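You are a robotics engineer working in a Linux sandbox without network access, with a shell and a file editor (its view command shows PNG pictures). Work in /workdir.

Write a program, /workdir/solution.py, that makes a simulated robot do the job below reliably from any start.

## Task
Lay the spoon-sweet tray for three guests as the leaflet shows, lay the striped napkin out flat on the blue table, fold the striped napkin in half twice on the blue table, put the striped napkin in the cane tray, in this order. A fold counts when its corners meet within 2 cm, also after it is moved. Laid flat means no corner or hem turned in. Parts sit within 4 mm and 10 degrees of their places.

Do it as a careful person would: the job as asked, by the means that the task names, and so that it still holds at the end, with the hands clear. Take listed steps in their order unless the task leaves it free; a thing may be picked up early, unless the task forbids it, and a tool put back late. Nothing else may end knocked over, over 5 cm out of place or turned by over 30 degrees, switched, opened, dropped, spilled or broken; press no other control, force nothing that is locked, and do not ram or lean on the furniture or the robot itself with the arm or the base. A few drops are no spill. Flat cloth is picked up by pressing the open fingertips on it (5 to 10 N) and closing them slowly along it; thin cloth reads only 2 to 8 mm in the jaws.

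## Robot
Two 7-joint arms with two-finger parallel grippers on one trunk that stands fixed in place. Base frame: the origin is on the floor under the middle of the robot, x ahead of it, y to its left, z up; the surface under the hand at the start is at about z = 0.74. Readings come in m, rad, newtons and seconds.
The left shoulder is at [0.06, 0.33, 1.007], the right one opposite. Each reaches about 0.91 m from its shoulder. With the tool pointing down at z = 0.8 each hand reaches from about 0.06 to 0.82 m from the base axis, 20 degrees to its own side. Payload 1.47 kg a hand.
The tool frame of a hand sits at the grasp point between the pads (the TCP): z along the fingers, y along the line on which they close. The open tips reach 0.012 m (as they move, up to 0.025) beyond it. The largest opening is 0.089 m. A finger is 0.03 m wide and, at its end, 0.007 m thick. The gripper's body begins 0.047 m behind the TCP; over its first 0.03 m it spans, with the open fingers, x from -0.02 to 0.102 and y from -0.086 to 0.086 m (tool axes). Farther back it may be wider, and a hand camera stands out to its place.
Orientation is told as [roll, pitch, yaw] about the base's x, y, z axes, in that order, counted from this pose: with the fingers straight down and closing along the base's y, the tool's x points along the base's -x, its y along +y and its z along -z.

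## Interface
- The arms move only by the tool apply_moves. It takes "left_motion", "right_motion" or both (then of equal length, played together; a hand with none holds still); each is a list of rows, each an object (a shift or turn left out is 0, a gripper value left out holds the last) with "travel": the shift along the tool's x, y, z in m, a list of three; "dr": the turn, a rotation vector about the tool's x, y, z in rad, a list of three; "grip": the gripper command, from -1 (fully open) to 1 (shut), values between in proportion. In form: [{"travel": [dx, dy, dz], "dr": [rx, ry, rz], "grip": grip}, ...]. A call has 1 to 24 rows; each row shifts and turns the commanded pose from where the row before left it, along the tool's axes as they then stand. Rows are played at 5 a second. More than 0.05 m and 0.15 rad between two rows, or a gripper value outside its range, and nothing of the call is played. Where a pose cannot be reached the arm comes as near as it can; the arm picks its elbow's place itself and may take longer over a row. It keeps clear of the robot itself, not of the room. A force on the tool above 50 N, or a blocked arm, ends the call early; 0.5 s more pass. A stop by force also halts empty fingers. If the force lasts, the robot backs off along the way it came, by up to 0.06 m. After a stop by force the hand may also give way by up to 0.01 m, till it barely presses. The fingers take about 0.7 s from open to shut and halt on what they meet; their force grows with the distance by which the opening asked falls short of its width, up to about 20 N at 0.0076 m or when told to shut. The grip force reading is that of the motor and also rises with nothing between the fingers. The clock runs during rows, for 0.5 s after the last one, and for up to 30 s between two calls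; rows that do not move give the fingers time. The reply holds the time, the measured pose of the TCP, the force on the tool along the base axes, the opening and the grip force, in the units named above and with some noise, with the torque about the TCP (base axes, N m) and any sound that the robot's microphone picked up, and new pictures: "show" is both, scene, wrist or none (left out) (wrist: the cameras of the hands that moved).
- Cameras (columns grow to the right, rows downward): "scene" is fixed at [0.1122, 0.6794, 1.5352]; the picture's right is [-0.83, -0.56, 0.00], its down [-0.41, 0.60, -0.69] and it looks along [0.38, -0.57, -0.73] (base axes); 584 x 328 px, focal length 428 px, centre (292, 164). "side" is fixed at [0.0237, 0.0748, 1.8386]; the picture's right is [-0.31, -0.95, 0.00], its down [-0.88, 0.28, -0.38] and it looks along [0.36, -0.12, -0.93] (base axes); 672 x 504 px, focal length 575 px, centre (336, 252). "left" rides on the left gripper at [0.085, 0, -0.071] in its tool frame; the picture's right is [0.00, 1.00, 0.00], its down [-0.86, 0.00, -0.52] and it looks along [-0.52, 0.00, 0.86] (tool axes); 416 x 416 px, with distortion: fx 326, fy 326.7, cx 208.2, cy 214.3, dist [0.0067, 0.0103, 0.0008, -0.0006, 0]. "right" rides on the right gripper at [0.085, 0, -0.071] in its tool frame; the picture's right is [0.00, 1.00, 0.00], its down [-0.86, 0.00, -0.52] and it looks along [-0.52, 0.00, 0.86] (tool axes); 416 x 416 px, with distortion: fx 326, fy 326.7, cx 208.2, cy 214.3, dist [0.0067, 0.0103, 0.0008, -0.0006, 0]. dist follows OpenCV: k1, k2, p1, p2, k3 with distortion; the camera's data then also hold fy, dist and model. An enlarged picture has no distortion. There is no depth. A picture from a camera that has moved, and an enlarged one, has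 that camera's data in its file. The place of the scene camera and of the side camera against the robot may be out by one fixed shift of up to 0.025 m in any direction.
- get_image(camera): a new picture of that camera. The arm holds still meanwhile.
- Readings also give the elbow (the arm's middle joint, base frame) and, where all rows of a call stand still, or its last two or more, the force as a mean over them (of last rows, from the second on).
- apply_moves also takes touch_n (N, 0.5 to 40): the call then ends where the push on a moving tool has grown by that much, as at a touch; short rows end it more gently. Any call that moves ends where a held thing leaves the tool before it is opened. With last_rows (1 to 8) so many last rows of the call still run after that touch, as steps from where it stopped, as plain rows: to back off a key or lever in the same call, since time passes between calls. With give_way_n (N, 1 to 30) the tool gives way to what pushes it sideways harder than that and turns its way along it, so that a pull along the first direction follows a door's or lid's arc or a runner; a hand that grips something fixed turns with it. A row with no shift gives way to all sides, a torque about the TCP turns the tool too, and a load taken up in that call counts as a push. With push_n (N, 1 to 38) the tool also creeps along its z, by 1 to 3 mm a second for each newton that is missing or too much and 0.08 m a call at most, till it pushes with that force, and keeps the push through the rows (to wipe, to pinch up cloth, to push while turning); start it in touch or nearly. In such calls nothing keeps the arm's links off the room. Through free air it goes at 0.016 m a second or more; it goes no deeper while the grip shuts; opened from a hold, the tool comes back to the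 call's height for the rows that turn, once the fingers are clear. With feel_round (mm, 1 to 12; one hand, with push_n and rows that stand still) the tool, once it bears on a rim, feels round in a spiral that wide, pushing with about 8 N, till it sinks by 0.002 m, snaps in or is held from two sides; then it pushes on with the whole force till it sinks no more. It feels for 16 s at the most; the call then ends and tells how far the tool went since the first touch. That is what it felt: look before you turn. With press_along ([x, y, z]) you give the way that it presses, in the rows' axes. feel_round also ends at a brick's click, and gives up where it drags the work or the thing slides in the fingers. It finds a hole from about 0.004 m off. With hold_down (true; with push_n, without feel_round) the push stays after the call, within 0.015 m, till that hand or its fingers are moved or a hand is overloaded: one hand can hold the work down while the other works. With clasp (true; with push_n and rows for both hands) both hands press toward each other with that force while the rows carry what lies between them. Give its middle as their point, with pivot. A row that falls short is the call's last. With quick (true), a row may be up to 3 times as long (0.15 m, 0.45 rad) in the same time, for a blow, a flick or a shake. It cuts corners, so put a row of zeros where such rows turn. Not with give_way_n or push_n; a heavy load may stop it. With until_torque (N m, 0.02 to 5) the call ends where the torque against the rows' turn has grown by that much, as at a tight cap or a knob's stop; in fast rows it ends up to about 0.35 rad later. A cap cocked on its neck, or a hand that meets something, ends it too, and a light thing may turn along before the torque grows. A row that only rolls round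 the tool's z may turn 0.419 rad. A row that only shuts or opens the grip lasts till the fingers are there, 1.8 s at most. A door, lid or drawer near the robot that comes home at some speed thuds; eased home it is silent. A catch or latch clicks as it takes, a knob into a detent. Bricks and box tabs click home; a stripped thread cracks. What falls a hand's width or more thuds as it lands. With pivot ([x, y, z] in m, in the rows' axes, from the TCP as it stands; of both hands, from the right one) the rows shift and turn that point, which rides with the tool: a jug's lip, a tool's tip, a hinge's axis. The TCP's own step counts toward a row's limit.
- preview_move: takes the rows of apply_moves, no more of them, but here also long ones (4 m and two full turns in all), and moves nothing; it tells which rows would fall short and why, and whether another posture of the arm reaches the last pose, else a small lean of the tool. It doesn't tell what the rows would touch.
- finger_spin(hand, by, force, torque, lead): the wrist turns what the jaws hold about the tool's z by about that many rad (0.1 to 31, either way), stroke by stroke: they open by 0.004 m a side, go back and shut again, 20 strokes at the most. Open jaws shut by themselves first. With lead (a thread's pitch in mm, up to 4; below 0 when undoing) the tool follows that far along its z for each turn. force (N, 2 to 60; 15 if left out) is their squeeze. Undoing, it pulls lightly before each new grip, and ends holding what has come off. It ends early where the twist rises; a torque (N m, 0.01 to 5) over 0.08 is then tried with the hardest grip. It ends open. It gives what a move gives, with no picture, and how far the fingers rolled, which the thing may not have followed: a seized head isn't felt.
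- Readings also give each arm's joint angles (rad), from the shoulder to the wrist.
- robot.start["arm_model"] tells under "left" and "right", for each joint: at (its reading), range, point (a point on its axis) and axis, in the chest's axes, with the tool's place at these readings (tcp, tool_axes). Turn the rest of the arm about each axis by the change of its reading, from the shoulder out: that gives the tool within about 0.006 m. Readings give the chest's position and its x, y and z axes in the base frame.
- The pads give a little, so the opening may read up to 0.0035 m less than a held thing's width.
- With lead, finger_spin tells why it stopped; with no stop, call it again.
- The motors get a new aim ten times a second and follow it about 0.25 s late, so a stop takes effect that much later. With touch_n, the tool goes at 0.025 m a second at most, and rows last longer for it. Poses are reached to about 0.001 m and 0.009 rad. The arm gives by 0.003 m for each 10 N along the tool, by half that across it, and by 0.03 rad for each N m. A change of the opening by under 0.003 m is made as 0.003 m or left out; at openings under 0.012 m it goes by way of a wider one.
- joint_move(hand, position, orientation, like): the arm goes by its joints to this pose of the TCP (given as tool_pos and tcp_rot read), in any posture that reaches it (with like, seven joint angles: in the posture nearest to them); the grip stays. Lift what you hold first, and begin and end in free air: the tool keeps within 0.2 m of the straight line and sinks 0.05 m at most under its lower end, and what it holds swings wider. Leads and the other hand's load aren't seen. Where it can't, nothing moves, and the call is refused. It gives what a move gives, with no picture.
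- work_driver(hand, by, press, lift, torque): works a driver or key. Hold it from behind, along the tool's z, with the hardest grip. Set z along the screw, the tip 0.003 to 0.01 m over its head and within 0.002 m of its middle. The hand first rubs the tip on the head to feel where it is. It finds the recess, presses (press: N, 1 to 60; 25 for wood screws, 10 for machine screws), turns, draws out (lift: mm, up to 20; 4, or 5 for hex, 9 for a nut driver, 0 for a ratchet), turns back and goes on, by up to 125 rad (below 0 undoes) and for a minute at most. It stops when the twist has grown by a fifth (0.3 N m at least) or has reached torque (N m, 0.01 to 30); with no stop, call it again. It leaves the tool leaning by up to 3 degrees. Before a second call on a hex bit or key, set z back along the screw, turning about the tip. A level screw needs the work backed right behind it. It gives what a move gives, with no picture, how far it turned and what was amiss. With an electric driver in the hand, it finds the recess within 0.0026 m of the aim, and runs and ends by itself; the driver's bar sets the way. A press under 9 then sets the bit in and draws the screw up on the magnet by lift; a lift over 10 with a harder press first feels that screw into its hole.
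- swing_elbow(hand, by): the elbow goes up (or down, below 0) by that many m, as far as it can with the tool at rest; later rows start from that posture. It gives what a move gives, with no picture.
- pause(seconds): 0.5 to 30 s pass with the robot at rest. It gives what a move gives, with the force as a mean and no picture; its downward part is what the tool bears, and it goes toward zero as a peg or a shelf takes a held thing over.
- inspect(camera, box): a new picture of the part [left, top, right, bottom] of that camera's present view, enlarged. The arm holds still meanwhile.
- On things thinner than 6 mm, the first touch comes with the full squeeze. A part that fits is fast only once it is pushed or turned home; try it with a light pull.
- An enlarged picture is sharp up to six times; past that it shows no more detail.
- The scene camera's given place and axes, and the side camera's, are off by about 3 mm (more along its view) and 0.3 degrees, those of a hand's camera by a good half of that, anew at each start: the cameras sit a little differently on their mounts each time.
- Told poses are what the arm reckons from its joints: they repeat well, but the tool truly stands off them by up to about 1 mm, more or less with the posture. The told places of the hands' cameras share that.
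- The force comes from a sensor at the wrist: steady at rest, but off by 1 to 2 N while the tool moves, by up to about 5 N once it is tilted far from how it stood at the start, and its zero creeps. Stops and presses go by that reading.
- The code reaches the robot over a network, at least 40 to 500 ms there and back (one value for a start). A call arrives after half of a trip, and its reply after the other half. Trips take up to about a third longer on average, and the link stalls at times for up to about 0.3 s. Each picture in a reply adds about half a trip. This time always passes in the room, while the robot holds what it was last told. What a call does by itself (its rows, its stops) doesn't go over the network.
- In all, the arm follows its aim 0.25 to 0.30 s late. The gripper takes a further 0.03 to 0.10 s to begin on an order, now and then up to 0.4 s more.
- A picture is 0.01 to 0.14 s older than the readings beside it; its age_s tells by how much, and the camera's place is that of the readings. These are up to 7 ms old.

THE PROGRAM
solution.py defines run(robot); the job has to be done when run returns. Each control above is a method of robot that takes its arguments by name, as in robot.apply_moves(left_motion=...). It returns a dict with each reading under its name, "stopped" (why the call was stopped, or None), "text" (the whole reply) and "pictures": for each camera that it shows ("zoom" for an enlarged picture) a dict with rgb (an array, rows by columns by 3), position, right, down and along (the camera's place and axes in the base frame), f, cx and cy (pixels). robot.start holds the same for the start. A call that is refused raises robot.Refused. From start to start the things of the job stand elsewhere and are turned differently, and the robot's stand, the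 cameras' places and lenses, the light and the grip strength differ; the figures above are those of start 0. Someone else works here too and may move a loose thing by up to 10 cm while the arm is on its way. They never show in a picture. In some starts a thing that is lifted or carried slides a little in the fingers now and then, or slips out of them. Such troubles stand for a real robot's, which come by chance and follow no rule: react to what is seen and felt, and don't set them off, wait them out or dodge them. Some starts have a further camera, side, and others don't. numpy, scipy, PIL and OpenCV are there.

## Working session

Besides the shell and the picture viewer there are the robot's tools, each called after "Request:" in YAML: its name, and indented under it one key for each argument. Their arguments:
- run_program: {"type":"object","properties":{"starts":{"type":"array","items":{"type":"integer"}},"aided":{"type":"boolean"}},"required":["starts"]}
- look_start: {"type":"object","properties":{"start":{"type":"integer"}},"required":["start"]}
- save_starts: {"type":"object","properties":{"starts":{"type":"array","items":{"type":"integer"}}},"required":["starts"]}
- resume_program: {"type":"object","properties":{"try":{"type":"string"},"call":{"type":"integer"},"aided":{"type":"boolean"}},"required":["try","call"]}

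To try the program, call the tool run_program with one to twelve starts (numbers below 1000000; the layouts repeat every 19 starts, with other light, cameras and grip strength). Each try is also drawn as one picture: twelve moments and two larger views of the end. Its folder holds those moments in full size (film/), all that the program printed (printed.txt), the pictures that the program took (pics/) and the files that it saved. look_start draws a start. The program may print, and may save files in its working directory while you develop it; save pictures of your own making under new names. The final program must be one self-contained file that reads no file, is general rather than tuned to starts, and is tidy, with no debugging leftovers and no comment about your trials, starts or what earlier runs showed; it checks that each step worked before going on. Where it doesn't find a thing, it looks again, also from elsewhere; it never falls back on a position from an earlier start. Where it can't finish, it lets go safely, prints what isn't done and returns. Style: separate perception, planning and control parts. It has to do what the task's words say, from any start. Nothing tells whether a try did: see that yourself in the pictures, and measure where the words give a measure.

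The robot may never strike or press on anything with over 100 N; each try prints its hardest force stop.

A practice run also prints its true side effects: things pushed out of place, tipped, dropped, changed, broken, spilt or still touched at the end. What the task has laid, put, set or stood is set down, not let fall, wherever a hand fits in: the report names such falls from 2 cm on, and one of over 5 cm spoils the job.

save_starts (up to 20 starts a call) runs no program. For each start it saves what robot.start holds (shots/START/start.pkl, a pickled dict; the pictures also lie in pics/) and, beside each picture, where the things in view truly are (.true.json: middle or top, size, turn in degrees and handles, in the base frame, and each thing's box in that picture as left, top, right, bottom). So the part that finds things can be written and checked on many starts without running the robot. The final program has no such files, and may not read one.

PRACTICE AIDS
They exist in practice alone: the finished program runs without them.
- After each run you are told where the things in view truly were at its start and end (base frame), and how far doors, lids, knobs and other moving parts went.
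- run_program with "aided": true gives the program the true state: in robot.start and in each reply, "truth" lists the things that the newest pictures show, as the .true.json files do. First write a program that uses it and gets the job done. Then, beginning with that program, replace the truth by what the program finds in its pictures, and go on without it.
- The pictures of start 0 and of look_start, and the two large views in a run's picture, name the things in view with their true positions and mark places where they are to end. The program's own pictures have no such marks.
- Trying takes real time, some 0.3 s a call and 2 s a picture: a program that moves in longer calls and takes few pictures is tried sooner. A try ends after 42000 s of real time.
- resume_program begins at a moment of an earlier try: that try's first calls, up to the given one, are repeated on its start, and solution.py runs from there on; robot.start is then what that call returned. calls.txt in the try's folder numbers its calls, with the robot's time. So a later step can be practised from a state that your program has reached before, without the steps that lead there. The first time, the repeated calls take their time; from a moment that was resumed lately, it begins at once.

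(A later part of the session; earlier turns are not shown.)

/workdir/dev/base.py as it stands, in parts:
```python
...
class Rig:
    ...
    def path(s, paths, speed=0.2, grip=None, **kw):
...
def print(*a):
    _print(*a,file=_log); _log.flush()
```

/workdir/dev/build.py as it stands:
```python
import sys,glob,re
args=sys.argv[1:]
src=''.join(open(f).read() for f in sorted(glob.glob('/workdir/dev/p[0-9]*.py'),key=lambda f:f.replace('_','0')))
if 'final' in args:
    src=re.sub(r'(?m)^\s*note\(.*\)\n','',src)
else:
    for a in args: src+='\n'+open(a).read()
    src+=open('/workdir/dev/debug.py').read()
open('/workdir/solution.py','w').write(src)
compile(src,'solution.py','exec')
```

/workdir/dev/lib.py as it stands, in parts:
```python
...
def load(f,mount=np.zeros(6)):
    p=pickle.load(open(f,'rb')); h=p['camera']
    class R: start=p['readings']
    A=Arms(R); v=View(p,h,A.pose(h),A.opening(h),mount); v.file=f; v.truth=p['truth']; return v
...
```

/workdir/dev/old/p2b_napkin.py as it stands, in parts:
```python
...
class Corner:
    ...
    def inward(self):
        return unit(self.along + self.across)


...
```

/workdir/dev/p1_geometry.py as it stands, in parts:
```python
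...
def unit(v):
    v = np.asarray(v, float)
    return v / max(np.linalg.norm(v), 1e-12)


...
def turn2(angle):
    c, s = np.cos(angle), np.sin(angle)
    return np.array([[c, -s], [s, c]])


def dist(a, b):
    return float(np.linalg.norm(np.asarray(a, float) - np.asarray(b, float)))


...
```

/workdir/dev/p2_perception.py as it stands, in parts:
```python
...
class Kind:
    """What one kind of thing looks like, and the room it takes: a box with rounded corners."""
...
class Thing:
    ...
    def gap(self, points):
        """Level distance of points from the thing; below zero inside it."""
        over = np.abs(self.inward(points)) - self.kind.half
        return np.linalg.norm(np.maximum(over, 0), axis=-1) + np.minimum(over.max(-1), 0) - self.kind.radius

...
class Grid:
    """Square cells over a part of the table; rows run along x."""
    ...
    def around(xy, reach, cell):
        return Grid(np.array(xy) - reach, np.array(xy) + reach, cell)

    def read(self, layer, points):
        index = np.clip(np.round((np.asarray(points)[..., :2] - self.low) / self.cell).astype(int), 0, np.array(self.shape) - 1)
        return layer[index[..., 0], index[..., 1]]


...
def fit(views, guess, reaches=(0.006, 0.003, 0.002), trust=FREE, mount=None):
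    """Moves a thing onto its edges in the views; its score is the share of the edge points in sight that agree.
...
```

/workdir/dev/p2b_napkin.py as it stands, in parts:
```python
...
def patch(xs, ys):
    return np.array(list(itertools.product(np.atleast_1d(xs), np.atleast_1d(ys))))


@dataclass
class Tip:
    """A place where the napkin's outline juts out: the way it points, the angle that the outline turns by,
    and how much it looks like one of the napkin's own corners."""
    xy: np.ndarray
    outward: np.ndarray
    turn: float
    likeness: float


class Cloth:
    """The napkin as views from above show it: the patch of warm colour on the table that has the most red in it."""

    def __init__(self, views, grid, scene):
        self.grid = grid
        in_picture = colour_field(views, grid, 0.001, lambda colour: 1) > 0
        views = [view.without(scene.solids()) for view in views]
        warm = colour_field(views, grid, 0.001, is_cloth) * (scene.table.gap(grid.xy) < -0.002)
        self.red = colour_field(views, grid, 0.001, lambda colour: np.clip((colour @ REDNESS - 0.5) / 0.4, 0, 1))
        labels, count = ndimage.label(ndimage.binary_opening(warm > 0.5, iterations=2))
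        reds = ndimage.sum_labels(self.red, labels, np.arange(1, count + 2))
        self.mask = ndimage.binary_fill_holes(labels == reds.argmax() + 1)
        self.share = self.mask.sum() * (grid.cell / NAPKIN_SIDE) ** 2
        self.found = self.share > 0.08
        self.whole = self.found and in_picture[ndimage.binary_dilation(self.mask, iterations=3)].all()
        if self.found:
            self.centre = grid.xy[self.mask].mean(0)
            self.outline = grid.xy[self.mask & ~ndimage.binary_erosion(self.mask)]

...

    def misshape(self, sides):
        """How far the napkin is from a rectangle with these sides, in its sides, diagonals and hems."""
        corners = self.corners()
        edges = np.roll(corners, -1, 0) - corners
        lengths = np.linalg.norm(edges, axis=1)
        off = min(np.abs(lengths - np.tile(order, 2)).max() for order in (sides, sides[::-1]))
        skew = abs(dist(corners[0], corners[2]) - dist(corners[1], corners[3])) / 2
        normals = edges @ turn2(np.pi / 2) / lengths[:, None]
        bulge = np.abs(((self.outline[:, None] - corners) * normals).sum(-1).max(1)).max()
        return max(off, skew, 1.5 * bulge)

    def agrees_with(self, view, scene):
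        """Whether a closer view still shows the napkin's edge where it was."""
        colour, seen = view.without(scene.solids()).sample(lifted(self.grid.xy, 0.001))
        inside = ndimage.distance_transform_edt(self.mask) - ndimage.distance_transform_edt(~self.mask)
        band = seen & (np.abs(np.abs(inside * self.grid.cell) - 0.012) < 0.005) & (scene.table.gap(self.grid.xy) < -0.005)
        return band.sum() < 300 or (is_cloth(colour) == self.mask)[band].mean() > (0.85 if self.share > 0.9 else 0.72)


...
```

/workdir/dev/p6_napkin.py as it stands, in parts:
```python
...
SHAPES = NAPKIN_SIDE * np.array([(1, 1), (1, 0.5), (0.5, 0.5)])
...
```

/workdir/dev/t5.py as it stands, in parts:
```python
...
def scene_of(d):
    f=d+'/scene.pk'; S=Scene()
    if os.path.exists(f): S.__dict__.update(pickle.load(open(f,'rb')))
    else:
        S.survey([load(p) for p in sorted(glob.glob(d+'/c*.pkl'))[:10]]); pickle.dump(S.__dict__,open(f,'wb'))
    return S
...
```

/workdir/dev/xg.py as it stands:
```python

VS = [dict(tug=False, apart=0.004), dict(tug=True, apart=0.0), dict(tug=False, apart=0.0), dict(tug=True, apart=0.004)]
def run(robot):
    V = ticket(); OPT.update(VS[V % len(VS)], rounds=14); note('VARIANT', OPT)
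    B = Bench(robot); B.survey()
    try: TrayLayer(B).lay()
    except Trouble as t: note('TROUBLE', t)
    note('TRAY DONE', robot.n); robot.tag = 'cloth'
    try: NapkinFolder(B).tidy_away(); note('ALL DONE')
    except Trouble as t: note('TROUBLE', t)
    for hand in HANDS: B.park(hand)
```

View /workdir/v/a.png

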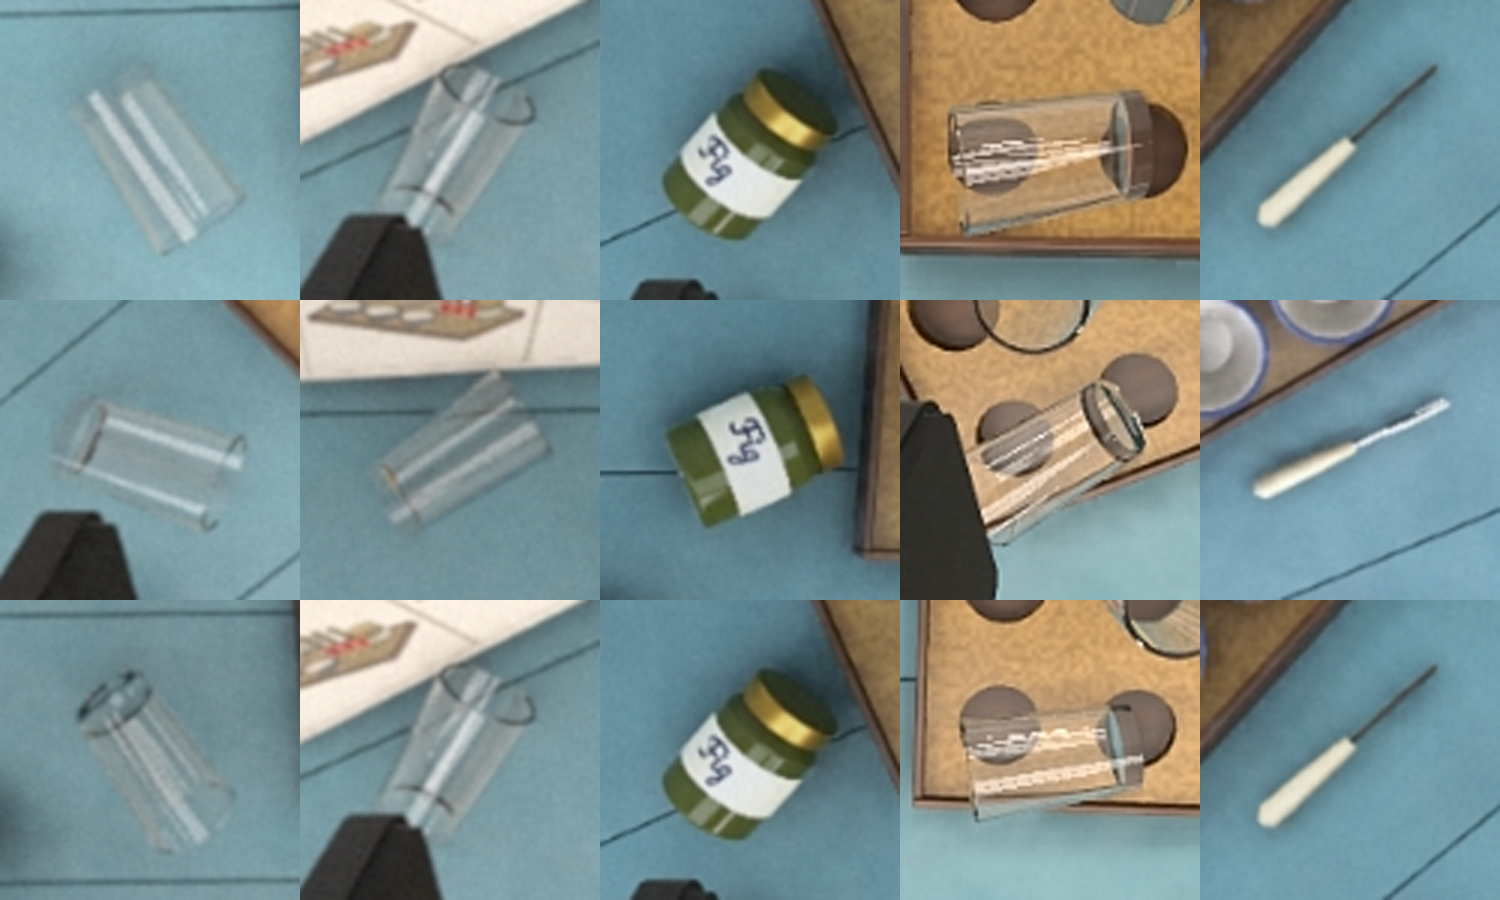

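```bash
cd /workdir
python3 - <<'E'
import re
p='/workdir/dev/p2b_napkin.py'; s=open(p).read()
a=s.index('    def misshape(self, sides):'); b=s.index('    def agrees_with(')
new='''    def rectangle(self, sides):
        """The rectangle with these sides that most of the outline agrees with."""
        kind, box = Kind("napkin", np.array(sides) / 2 + 0.002, 0.0, 0.0), self.box()
        fits = [optimize.least_squares(lambda x: Thing(kind, x[:2], x[2]).gap(self.outline), (*box.xy, box.yaw + turn),
                                       loss="cauchy", f_scale=0.004, x_scale=(1, 1, 7)) for turn in (0, np.pi / 2)]
        best = min(fits, key=lambda fit: fit.cost).x
        return Thing(kind, best[:2], best[2])

    def flaw(self, sides):
        """Where the napkin falls shortest of a rectangle with these sides, and how far it juts out of that anywhere."""
        whole, steps = self.rectangle(sides), np.linspace(-1, 1, 41)
        rim = np.vstack([patch((-1, 1), steps), patch(steps, (-1, 1))])
        spots = whole.outward(rim * whole.kind.half)
        depths = self.grid.read(-self.inside, spots)
        worst = depths.argmax()
        outward = turn2(whole.yaw) @ unit(np.sign(rim[worst]) * (np.abs(rim[worst]) > 0.75))
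        return Flaw(spots[worst], outward, depths[worst], whole.gap(self.outline).max())

'''
s=s[:a]+new+s[a:]
s=s.replace('''class Cloth:
''','''@dataclass
class Flaw:
    xy: np.ndarray
    outward: np.ndarray
    depth: float
    excess: float


class Cloth:
''',1)
s=s.replace('''        if self.found:
            self.centre''','''        self.inside = (ndimage.distance_transform_edt(self.mask) - ndimage.distance_transform_edt(~self.mask)) * grid.cell
        if self.found:
            self.centre''',1)
s=s.replace('''        inside = ndimage.distance_transform_edt(self.mask) - ndimage.distance_transform_edt(~self.mask)
        band = seen & (np.abs(np.abs(inside * self.grid.cell) - 0.012) < 0.005)''','''        band = seen & (np.abs(np.abs(self.inside) - 0.012) < 0.005)''',1)
open(p,'w').write(s)
E
cat > dev/t9.py <<'E'
# flaw measure against the truth: t9.py 'run*' 
import sys,re; sys.path.insert(0,'/workdir/dev')
from t5 import *
rows=[]
for d in sorted(sum([glob.glob(f'/workdir/runs/{p}') for p in sys.argv[1:]],[])):
    S=None
    for l in open(d+'/log.txt'):
        if not l.startswith('SNAP view'): continue
        n=int(l.split()[2]); v=load(f'{d}/c{n:03d}.pkl'); t=[t for t in v.truth if t['name']=='striped napkin'][0]
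        C=np.array(t['own_corners']); D=sorted(dist(C[i],C[j]) for i in range(4) for j in range(i)); T=t['lies_open']
        k=0 if T>0.9 else 1 if D[1]<0.05 and D[2]>0.22 else 2 if D[5]<0.07 else None
        if k is None: continue
        S=S or scene_of(d); kk=[q for q in v.truth if q['name']=='cane tray']
        if kk: S.basket.xy=np.array((kk[0].get('top') or kk[0]['centre'])[:2])
        c=Cloth([v],Grid.around(t['centre'][:2],0.28,0.001),S); f=c.flaw(SHAPES[k]); r=c.rectangle(SHAPES[k])
        if k==0: e=np.linalg.norm(np.abs(r.inward(C))-0.136,axis=1).max()
        else: e=D[1] if k==1 else D[5]
        rows.append((k,round(e*1000),d[-3:],n,round(f.depth*1000),round(f.excess*1000),round((C[:,2].max()-.74)*1000),np.round(np.sort(c.box().kind.half)*2000).astype(int).tolist()))
for k in range(3): print(k,' | '.join('e%d %s#%d d%d x%d z%d %s'%(*r[1:7],r[7] if k else '') for r in sorted(rows) if r[0]==k)); print()
E
OMP_NUM_THREADS=1 python3 dev/t9.py '031*' '026*'
```

```text
Traceback (most recent call last):
  File "/workdir/dev/t9.py", line 15, in <module>
    c=Cloth([v],Grid.around(t['centre'][:2],0.28,0.001),S); f=c.flaw(SHAPES[k]); r=c.rectangle(SHAPES[k])
                                                              ~~~~~~^^^^^^^^^^^
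  File "src", line 688, in flaw
  File "src", line 680, in rectangle
  File "src", line 640, in box
AttributeError: 'Cloth' object has no attribute 'outline'
```

```bash
cd /workdir; sed -i 's/0.28,0.001),S); f=c.flaw/0.28,0.001),S)\n        if not c.found: print("not found",d,n); continue\n        f=c.flaw/' dev/t9.py; OMP_NUM_THREADS=1 python3 dev/t9.py '031*' '026*'
```

```text
not found /workdir/runs/031_start167 526
not found /workdir/runs/031_start167 549
0 e3 151#148 d4 x6 z5  | e3 160#401 d4 x3 z4  | e4 163#447 d5 x5 z5  | e4 164#369 d5 x4 z6  | e5 165#620 d5 x5 z9  | e7 152#144 d20 x4 z2  | e7 152#165 d20 x5 z4  | e7 152#207 d21 x5 z4  | e7 152#250 d23 x4 z4  | e7 152#272 d19 x4 z4  | e7 152#293 d24 x3 z3  | e8 152#186 d20 x5 z4  | e8 152#229 d20 x5 z4  | e9 152#123 d22 x5 z4  | e9 152#315 d28 x4 z5  | e9 160#382 d18 x2 z3  | e9 164#352 d11 x4 z11  | e10 151#127 d24 x6 z13  | e10 152#105 d17 x2 z5  | e10 157#178 d8 x4 z5  | e11 151#104 d14 x4 z12  | e11 160#504 d17 x3 z2  | e11 164#335 d13 x3 z12  | e11 166#375 d12 x5 z3  | e12 160#526 d14 x3 z3  | e13 160#486 d13 x3 z8  | e14 153#145 d9 x4 z5  | e16 154#164 d10 x0 z15  | e16 157#123 d16 x4 z6  | e16 157#130 d16 x4 z6  | e17 153#124 d12 x3 z10  | e17 163#412 d13 x6 z6  | e17 168#658 d13 x5 z8  | e18 168#553 d13 x5 z9  | e18 168#570 d13 x5 z8  | e18 168#587 d14 x5 z8  | e18 168#604 d13 x5 z8  | e18 168#641 d13 x4 z8  | e18 168#675 d14 x5 z8  | e18 168#692 d14 x5 z8  | e19 163#374 d14 x3 z11  | e19 168#624 d13 x5 z8  | e19 168#709 d15 x5 z8  | e20 160#467 d21 x2 z7  | e20 163#430 d23 x4 z6  | e20 168#535 d14 x3 z8  | e20 170#640 d17 x5 z1  | e21 170#662 d15 x3 z1  | e24 163#392 d20 x3 z12  | e27 170#620 d27 x3 z1  | e29 165#788 d18 x3 z12  | e32 163#354 d24 x5 z16  | e33 165#766 d23 x3 z11  | e37 169#357 d49 x5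 z9  | e37 169#431 d52 x11 z9  | e41 169#468 d56 x8 z9  | e42 169#337 d56 x3 z10  | e43 169#448 d57 x6 z9  | e46 169#394 d55 x5 z9  | e48 169#485 d57 x5 z9  | e49 169#377 d63 x10 z9  | e52 169#411 d52 x8 z9  | e60 170#598 d40 x3 z1  | e273 167#496 d160 x13 z10  | e281 167#476 d192 x18 z4 

1 e7 165#637 d11 x9 z6 [141, 284] | e8 163#461 d11 x6 z8 [141, 282] | e10 157#195 d3 x4 z7 [142, 281] | e10 164#384 d4 x3 z11 [141, 278] | e11 153#162 d56 x2 z81 [142, 278] | e12 151#167 d1 x7 z8 [143, 285] | e14 167#510 d178 x2 z10 [139, 145] | e26 166#430 d8 x8 z2 [137, 285] | e26 166#447 d9 x7 z2 [136, 285] | e26 166#464 d8 x8 z2 [136, 286] | e26 166#482 d8 x8 z2 [136, 286] | e26 166#499 d8 x7 z2 [136, 286] | e26 166#517 d8 x8 z2 [137, 286] | e26 166#535 d8 x7 z2 [137, 286] | e26 166#552 d8 x7 z2 [137, 286] | e27 166#412 d9 x7 z2 [137, 285] | e28 166#394 d13 x4 z1 [139, 282] | e32 160#416 d3 x6 z15 [142, 282] | e46 154#180 d34 x5 z24 [137, 279]

2 e12 157#210 d3 x3 z11 [142, 144] | e19 154#196 d10 x8 z8 [144, 150] | e23 151#183 d13 x9 z6 [148, 149] | e34 167#538 d93 x24 z5 [83, 174] | e49 163#475 d6 x23 z4 [151, 166] | e58 164#401 d15 x22 z5 [158, 159] | e59 167#588 d90 x24 z4 [73, 169] | e62 164#415 d18 x24 z5 [159, 163] | e63 163#489 d4 x25 z1 [163, 167] | e65 160#431 d11 x35 z3 [154, 177] | e66 163#508 d5 x26 z1 [161, 169] | e67 163#523 d10 x29 z1 [162, 171]
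```

```bash
cd /workdir; wc -l dev/p*.py dev/xg.py dev/debug.py dev/build.py; cat dev/p1_geometry.py dev/p2b_napkin.py
```

```text
  163 dev/p1_geometry.py
  418 dev/p2_perception.py
  144 dev/p2b_napkin.py
  139 dev/p3_planning.py
  268 dev/p3b_napkin.py
  205 dev/p4_control.py
  198 dev/p5_tray.py
  243 dev/p6_napkin.py
   12 dev/p9_run.py
    7 dev/pk.py
   11 dev/xg.py
   73 dev/debug.py
   10 dev/build.py
 1891 total
"""Lays the spoon-sweet tray, then spreads, folds and stows the striped napkin."""
import copy
import itertools
from dataclasses import dataclass, field, replace

import cv2
import numpy as np
from scipy import ndimage, optimize
from scipy.spatial.transform import Rotation

# ======================================================================================
# Geometry
# ======================================================================================

TABLE_Z = 0.74
HANDS = ("left", "right")
SIDE = {"left": 1, "right": -1}
SHOULDER = {"left": np.array([0.06, 0.33, 1.007]), "right": np.array([0.06, -0.33, 1.007])}
TOOL_DOWN = np.diag([-1.0, 1.0, -1.0])
CAMERA_AT = np.array([0.085, 0.0, -0.071])
CAMERA_PITCH = 0.543
MAX_OPENING = 0.0887
UP = np.array([0.0, 0.0, 1.0])


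class Trouble(Exception):
    """A step that cannot be completed."""


def wrap(angle, period=2 * np.pi):
    return (angle + period / 2) % period - period / 2


def unit(v):
    v = np.asarray(v, float)
    return v / max(np.linalg.norm(v), 1e-12)


def heading(angle):
    return np.array([np.cos(angle), np.sin(angle)])


def bearing(v):
    return float(np.arctan2(v[1], v[0]))


def turn2(angle):
    c, s = np.cos(angle), np.sin(angle)
    return np.array([[c, -s], [s, c]])


def dist(a, b):
    return float(np.linalg.norm(np.asarray(a, float) - np.asarray(b, float)))


def lifted(xy, height):
    """Table points raised to a height over the table top."""
    xy = np.asarray(xy, float)[..., :2]
    z = np.broadcast_to(TABLE_Z + np.asarray(height, float), xy.shape[:-1])
    return np.concatenate([xy, z[..., None]], -1)


def rotation(vector):
    return cv2.Rodrigues(np.asarray(vector, float))[0]


class Pose:
    """A tool pose: place, turn about the vertical, and the way the fingers lean from straight down."""

    def __init__(self, p, yaw=0.0, lean=(0.0, 0.0)):
        self.p, self.yaw, self.lean = np.array(p, float), float(yaw), np.array(lean, float)
        self.R = rotation([self.lean[1], -self.lean[0], 0.0]) @ rotation([0.0, 0.0, self.yaw]) @ TOOL_DOWN

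    @staticmethod
    def from_axes(p, R, near_yaw):
        z = R[:, 2]
        lean = unit(z[:2]) * np.arctan2(np.hypot(z[0], z[1]), -z[2])
        upright = rotation([lean[1], -lean[0], 0.0]).T @ R @ TOOL_DOWN
        return Pose(p, near_yaw + wrap(bearing(upright[:, 0]) - near_yaw), lean)

    @property
    def xy(self):
        return self.p[:2]

    @property
    def height(self):
        return self.p[2] - TABLE_Z

    def at(self, p):
        return Pose(p, self.yaw, self.lean)

    def moved(self, xy=(0.0, 0.0), up=0.0):
        return self.at(self.p + [xy[0], xy[1], up])

    def at_height(self, height):
        return self.at(lifted(self.p, height))

    def mix(self, other, t):
        return Pose(self.p + (other.p - self.p) * t, self.yaw + (other.yaw - self.yaw) * t,
                    self.lean + (other.lean - self.lean) * t)


def arm_links(hand, pose):
    """With the elbow up: the wrist's place from the shoulder, and the ways of the forearm and of the link after it."""
    z = pose.R[:, 2]
    flange = pose.p - 0.247 * z - SHOULDER[hand]
    out = unit([flange[0], flange[1], 0.0])
    link = unit(out - (out @ z) * z)
    for _ in range(4):
        wrist = flange - 0.076 * link
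        span = np.linalg.norm(wrist)
        ahead = wrist / span
        upward = unit(UP - ahead[2] * ahead)
        dip = np.arccos(np.clip((0.3512 ** 2 + span ** 2 - 0.2977 ** 2) / (2 * 0.3512 * span), -1, 1)) + 0.2225
        forearm = np.cos(dip) * ahead - np.sin(dip) * upward
        link = unit(forearm - (forearm @ z) * z)
    return wrist, forearm, link


def arm_posture(hand, pose):
    """The distance from shoulder to wrist, the wrist's bend, and the tool's turn on the wrist."""
    wrist, forearm, link = arm_links(hand, pose)
    bend = np.arccos(np.clip(forearm @ pose.R[:, 2], -1, 1)) * np.sign(link[:2] @ wrist[:2])
    turn = np.arctan2(link @ -pose.R[:, 1], link @ -pose.R[:, 0]) % (2 * np.pi)
    return np.linalg.norm(wrist), bend, turn


def arms_apart(poses):
    """The room between the two arms, from the shoulders to the hands' cameras."""
    points, radii = [], np.array([0.115, 0.1, 0.09] + [0.055] * 7 + [0.05, 0.045, 0.025])
    for hand in HANDS:
        pose, (wrist, forearm, _) = poses[hand], arm_links(hand, poses[hand])
        points.append(np.vstack([SHOULDER[hand] + np.outer((0.0, 0.33, 0.66), wrist - 0.28 * forearm),
                                 SHOULDER[hand] + wrist - np.outer((0.28, 0.21, 0.14, 0.07, 0.0), forearm),
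                                 pose.p - np.outer((0.247, 0.18, 0.12, 0.07), pose.R[:, 2]), pose.p + pose.R @ CAMERA_AT]))
    return (np.linalg.norm(points[0][:, None] - points[1], axis=-1) - radii[:, None] - radii).min()


def reach_margin(hand, pose):
    """Positive where the arm takes the pose with room to spare; roughly in metres."""
    span, bend, turn = arm_posture(hand, pose)
    return min(0.638 - span, span - 0.165, 0.1 * (bend - 0.2), 0.1 * (np.pi - 0.35 - abs(turn - np.pi)))


def wound(hand, pose):
    """The same pose, with its yaw counted on the branch that the wrist's last joint can follow."""
    ahead = bearing(pose.p - 0.2 * pose.R[:, 2] - SHOULDER[hand])
    near = ahead + arm_posture(hand, pose)[2]
    return Pose(pose.p, near + wrap(pose.yaw - near), pose.lean)


def viewing_pose(target, distance, yaw, slant, row=0.0):
    """The tool pose whose camera sees a point from that distance, `slant` off the vertical toward `yaw`,
    `row` rad above the picture's middle."""
    pose = Pose([0, 0, 0], yaw, heading(yaw) * (slant + row - CAMERA_PITCH))
    sight = np.append(heading(yaw) * np.sin(slant), -np.cos(slant))
    return pose.at(np.asarray(target, float) - distance * sight - pose.R @ CAMERA_AT)


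def tip_length(opening):
    """How far the fingertips reach beyond the TCP."""
    return float(np.interp(opening, [0.0, 0.02, 0.04, 0.05, 0.062, 0.075, MAX_OPENING],
                           [0.0248, 0.025, 0.024, 0.0228, 0.0208, 0.0175, 0.012]))


NAPKIN_SIDE = 0.27
NAPKIN = Kind("napkin", (NAPKIN_SIDE / 2, NAPKIN_SIDE / 2), 0.0, 0.002, period=np.pi / 2)
STRIPE_FROM_HEM = {True: 0.0445, False: 0.032}
REDNESS = np.array([1.0, -1.0, 0.0])


def is_cloth(colour):
    return colour @ WARMTH > 0.3


def patch(xs, ys):
    return np.array(list(itertools.product(np.atleast_1d(xs), np.atleast_1d(ys))))


@dataclass
class Tip:
    """A place where the napkin's outline juts out: the way it points, the angle that the outline turns by,
    and how much it looks like one of the napkin's own corners."""
    xy: np.ndarray
    outward: np.ndarray
    turn: float
    likeness: float


@dataclass
class Flaw:
    xy: np.ndarray
    outward: np.ndarray
    depth: float
    excess: float


class Cloth:
    """The napkin as views from above show it: the patch of warm colour on the table that has the most red in it."""

    def __init__(self, views, grid, scene):
        self.grid = grid
        in_picture = colour_field(views, grid, 0.001, lambda colour: 1) > 0
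        views = [view.without(scene.solids()) for view in views]
        warm = colour_field(views, grid, 0.001, is_cloth) * (scene.table.gap(grid.xy) < -0.002)
        self.red = colour_field(views, grid, 0.001, lambda colour: np.clip((colour @ REDNESS - 0.5) / 0.4, 0, 1))
        labels, count = ndimage.label(ndimage.binary_opening(warm > 0.5, iterations=2))
        reds = ndimage.sum_labels(self.red, labels, np.arange(1, count + 2))
        self.mask = ndimage.binary_fill_holes(labels == reds.argmax() + 1)
        self.share = self.mask.sum() * (grid.cell / NAPKIN_SIDE) ** 2
        self.found = self.share > 0.08
        self.whole = self.found and in_picture[ndimage.binary_dilation(self.mask, iterations=3)].all()
        self.inside = (ndimage.distance_transform_edt(self.mask) - ndimage.distance_transform_edt(~self.mask)) * grid.cell
        if self.found:
            self.centre = grid.xy[self.mask].mean(0)
            self.outline = grid.xy[self.mask & ~ndimage.binary_erosion(self.mask)]

    def covers(self, points):
        return self.grid.read(self.mask, points)

    def box(self):
        return box_round(self.outline)

    def corners(self):
        """The outline's four outermost points, counterclockwise."""
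        ways = heading(self.box().yaw + (np.arange(4) + 0.5) * np.pi / 2)
        return self.outline[(self.outline @ ways).argmax(0)]

    def tips(self):
        """The places that stay outermost over a wide range of directions, counterclockwise."""
        ways = heading(np.arange(120) * np.pi / 60)
        outermost, tips = self.outline[(self.outline @ ways).argmax(0)], []
        close = np.linalg.norm(outermost[:, None] - outermost, axis=-1) < 0.008
        while close.sum(1).max() >= 8:
            group = close[close.sum(1).argmax()].copy()
            outward = unit(ways[:, group].sum(1))
            xy = self.outline[(self.outline @ outward).argmax()]
            tips.append(Tip(xy, outward, group.sum() * np.pi / 60, self.corner_likeness(xy)))
            close[group] = close[:, group] = False
        return sorted(tips, key=lambda tip: bearing(tip.outward))

    def corner_likeness(self, xy):
        """How well two hems at a right angle, with the first stripe at its proper distance, fit at a point."""
        spots = xy + patch((-0.002, 0, 0.002), (-0.002, 0, 0.002))
        angles, short, best = np.arange(0, 2 * np.pi, 0.06), np.linspace(0.003, 0.024, 6), 0.0
        cloth, red = self.mask.astype(np.float32), self.red
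        for red_hem, mirror in itertools.product((True, False), (1, -1)):
            stripe = STRIPE_FROM_HEM[red_hem]
            long = np.linspace(0.003, stripe + 0.005, 10)
            tests = [(1 - cloth, patch(short - 0.004, (-0.003, -0.007))), (1 - cloth, patch((-0.003, -0.007), long - 0.004)),
                     (cloth, patch(short, 0.002)), (cloth, patch(0.002, long)),
                     (cloth - red, patch(short[:4], np.linspace(0.008, stripe - 0.01, 4))),
                     (red, patch(short[:4], (stripe - 0.003, stripe + 0.003))),
                     (0.3 + 0.7 * red if red_hem else 1 - red, patch(short, 0.0015))]
            axes = np.stack([heading(angles).T, mirror * heading(angles + np.pi / 2).T], 1)
            shares = [self.grid.read(layer, spots[:, None, None] + points @ axes).mean(-1) for layer, points in tests]
            best = max(best, np.prod(shares, 0).max())
        return best

    def rectangle(self, sides):
        """The rectangle with these sides that most of the outline agrees with."""
        kind, box = Kind("napkin", np.array(sides) / 2 + 0.002, 0.0, 0.0), self.box()
        fits = [optimize.least_squares(lambda x: Thing(kind, x[:2], x[2]).gap(self.outline), (*box.xy, box.yaw + turn),
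                                       loss="cauchy", f_scale=0.004, x_scale=(1, 1, 7)) for turn in (0, np.pi / 2)]
        best = min(fits, key=lambda fit: fit.cost).x
        return Thing(kind, best[:2], best[2])

    def flaw(self, sides):
        """Where the napkin falls shortest of a rectangle with these sides, and how far it juts out of that anywhere."""
        whole, steps = self.rectangle(sides), np.linspace(-1, 1, 41)
        rim = np.vstack([patch((-1, 1), steps), patch(steps, (-1, 1))])
        spots = whole.outward(rim * whole.kind.half)
        depths = self.grid.read(-self.inside, spots)
        worst = depths.argmax()
        outward = turn2(whole.yaw) @ unit(np.sign(rim[worst]) * (np.abs(rim[worst]) > 0.75))
        return Flaw(spots[worst], outward, depths[worst], whole.gap(self.outline).max())

    def misshape(self, sides):
        """How far the napkin is from a rectangle with these sides, in its sides, diagonals and hems."""
        corners = self.corners()
        edges = np.roll(corners, -1, 0) - corners
        lengths = np.linalg.norm(edges, axis=1)
        off = min(np.abs(lengths - np.tile(order, 2)).max() for order in (sides, sides[::-1]))
        skew = abs(dist(corners[0], corners[2]) - dist(corners[1], corners[3])) / 2
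        normals = edges @ turn2(np.pi / 2) / lengths[:, None]
        bulge = np.abs(((self.outline[:, None] - corners) * normals).sum(-1).max(1)).max()
        return max(off, skew, 1.5 * bulge)

    def agrees_with(self, view, scene):
        """Whether a closer view still shows the napkin's edge where it was."""
        colour, seen = view.without(scene.solids()).sample(lifted(self.grid.xy, 0.001))
        band = seen & (np.abs(np.abs(self.inside) - 0.012) < 0.005) & (scene.table.gap(self.grid.xy) < -0.005)
        return band.sum() < 300 or (is_cloth(colour) == self.mask)[band].mean() > (0.85 if self.share > 0.9 else 0.72)


def stripes_in(view, scene):
    """The smallest rectangle round the napkin's stripes near the cane tray, or None if none lie in that tray."""
    grid = Grid.around(scene.basket.xy, 0.16, 0.001)
    view = view.without([solid for solid in scene.solids() if solid is not scene.basket])
    red = grid.xy[ndimage.binary_opening(colour_field([view], grid, 0.01, lambda colour: colour @ REDNESS > 1.0) > 0.5, iterations=2)]
    if (scene.basket.gap(red) < -0.01).sum() > 200:
        return box_round(red)


def lies_stowed(stripes, basket):
    return (stripes is not None and basket.gap(stripes.corners()).max() < 0.0
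            and 0.045 < min(stripes.kind.half) and abs(max(stripes.kind.half) - NAPKIN_SIDE / 4) < 0.011)
```

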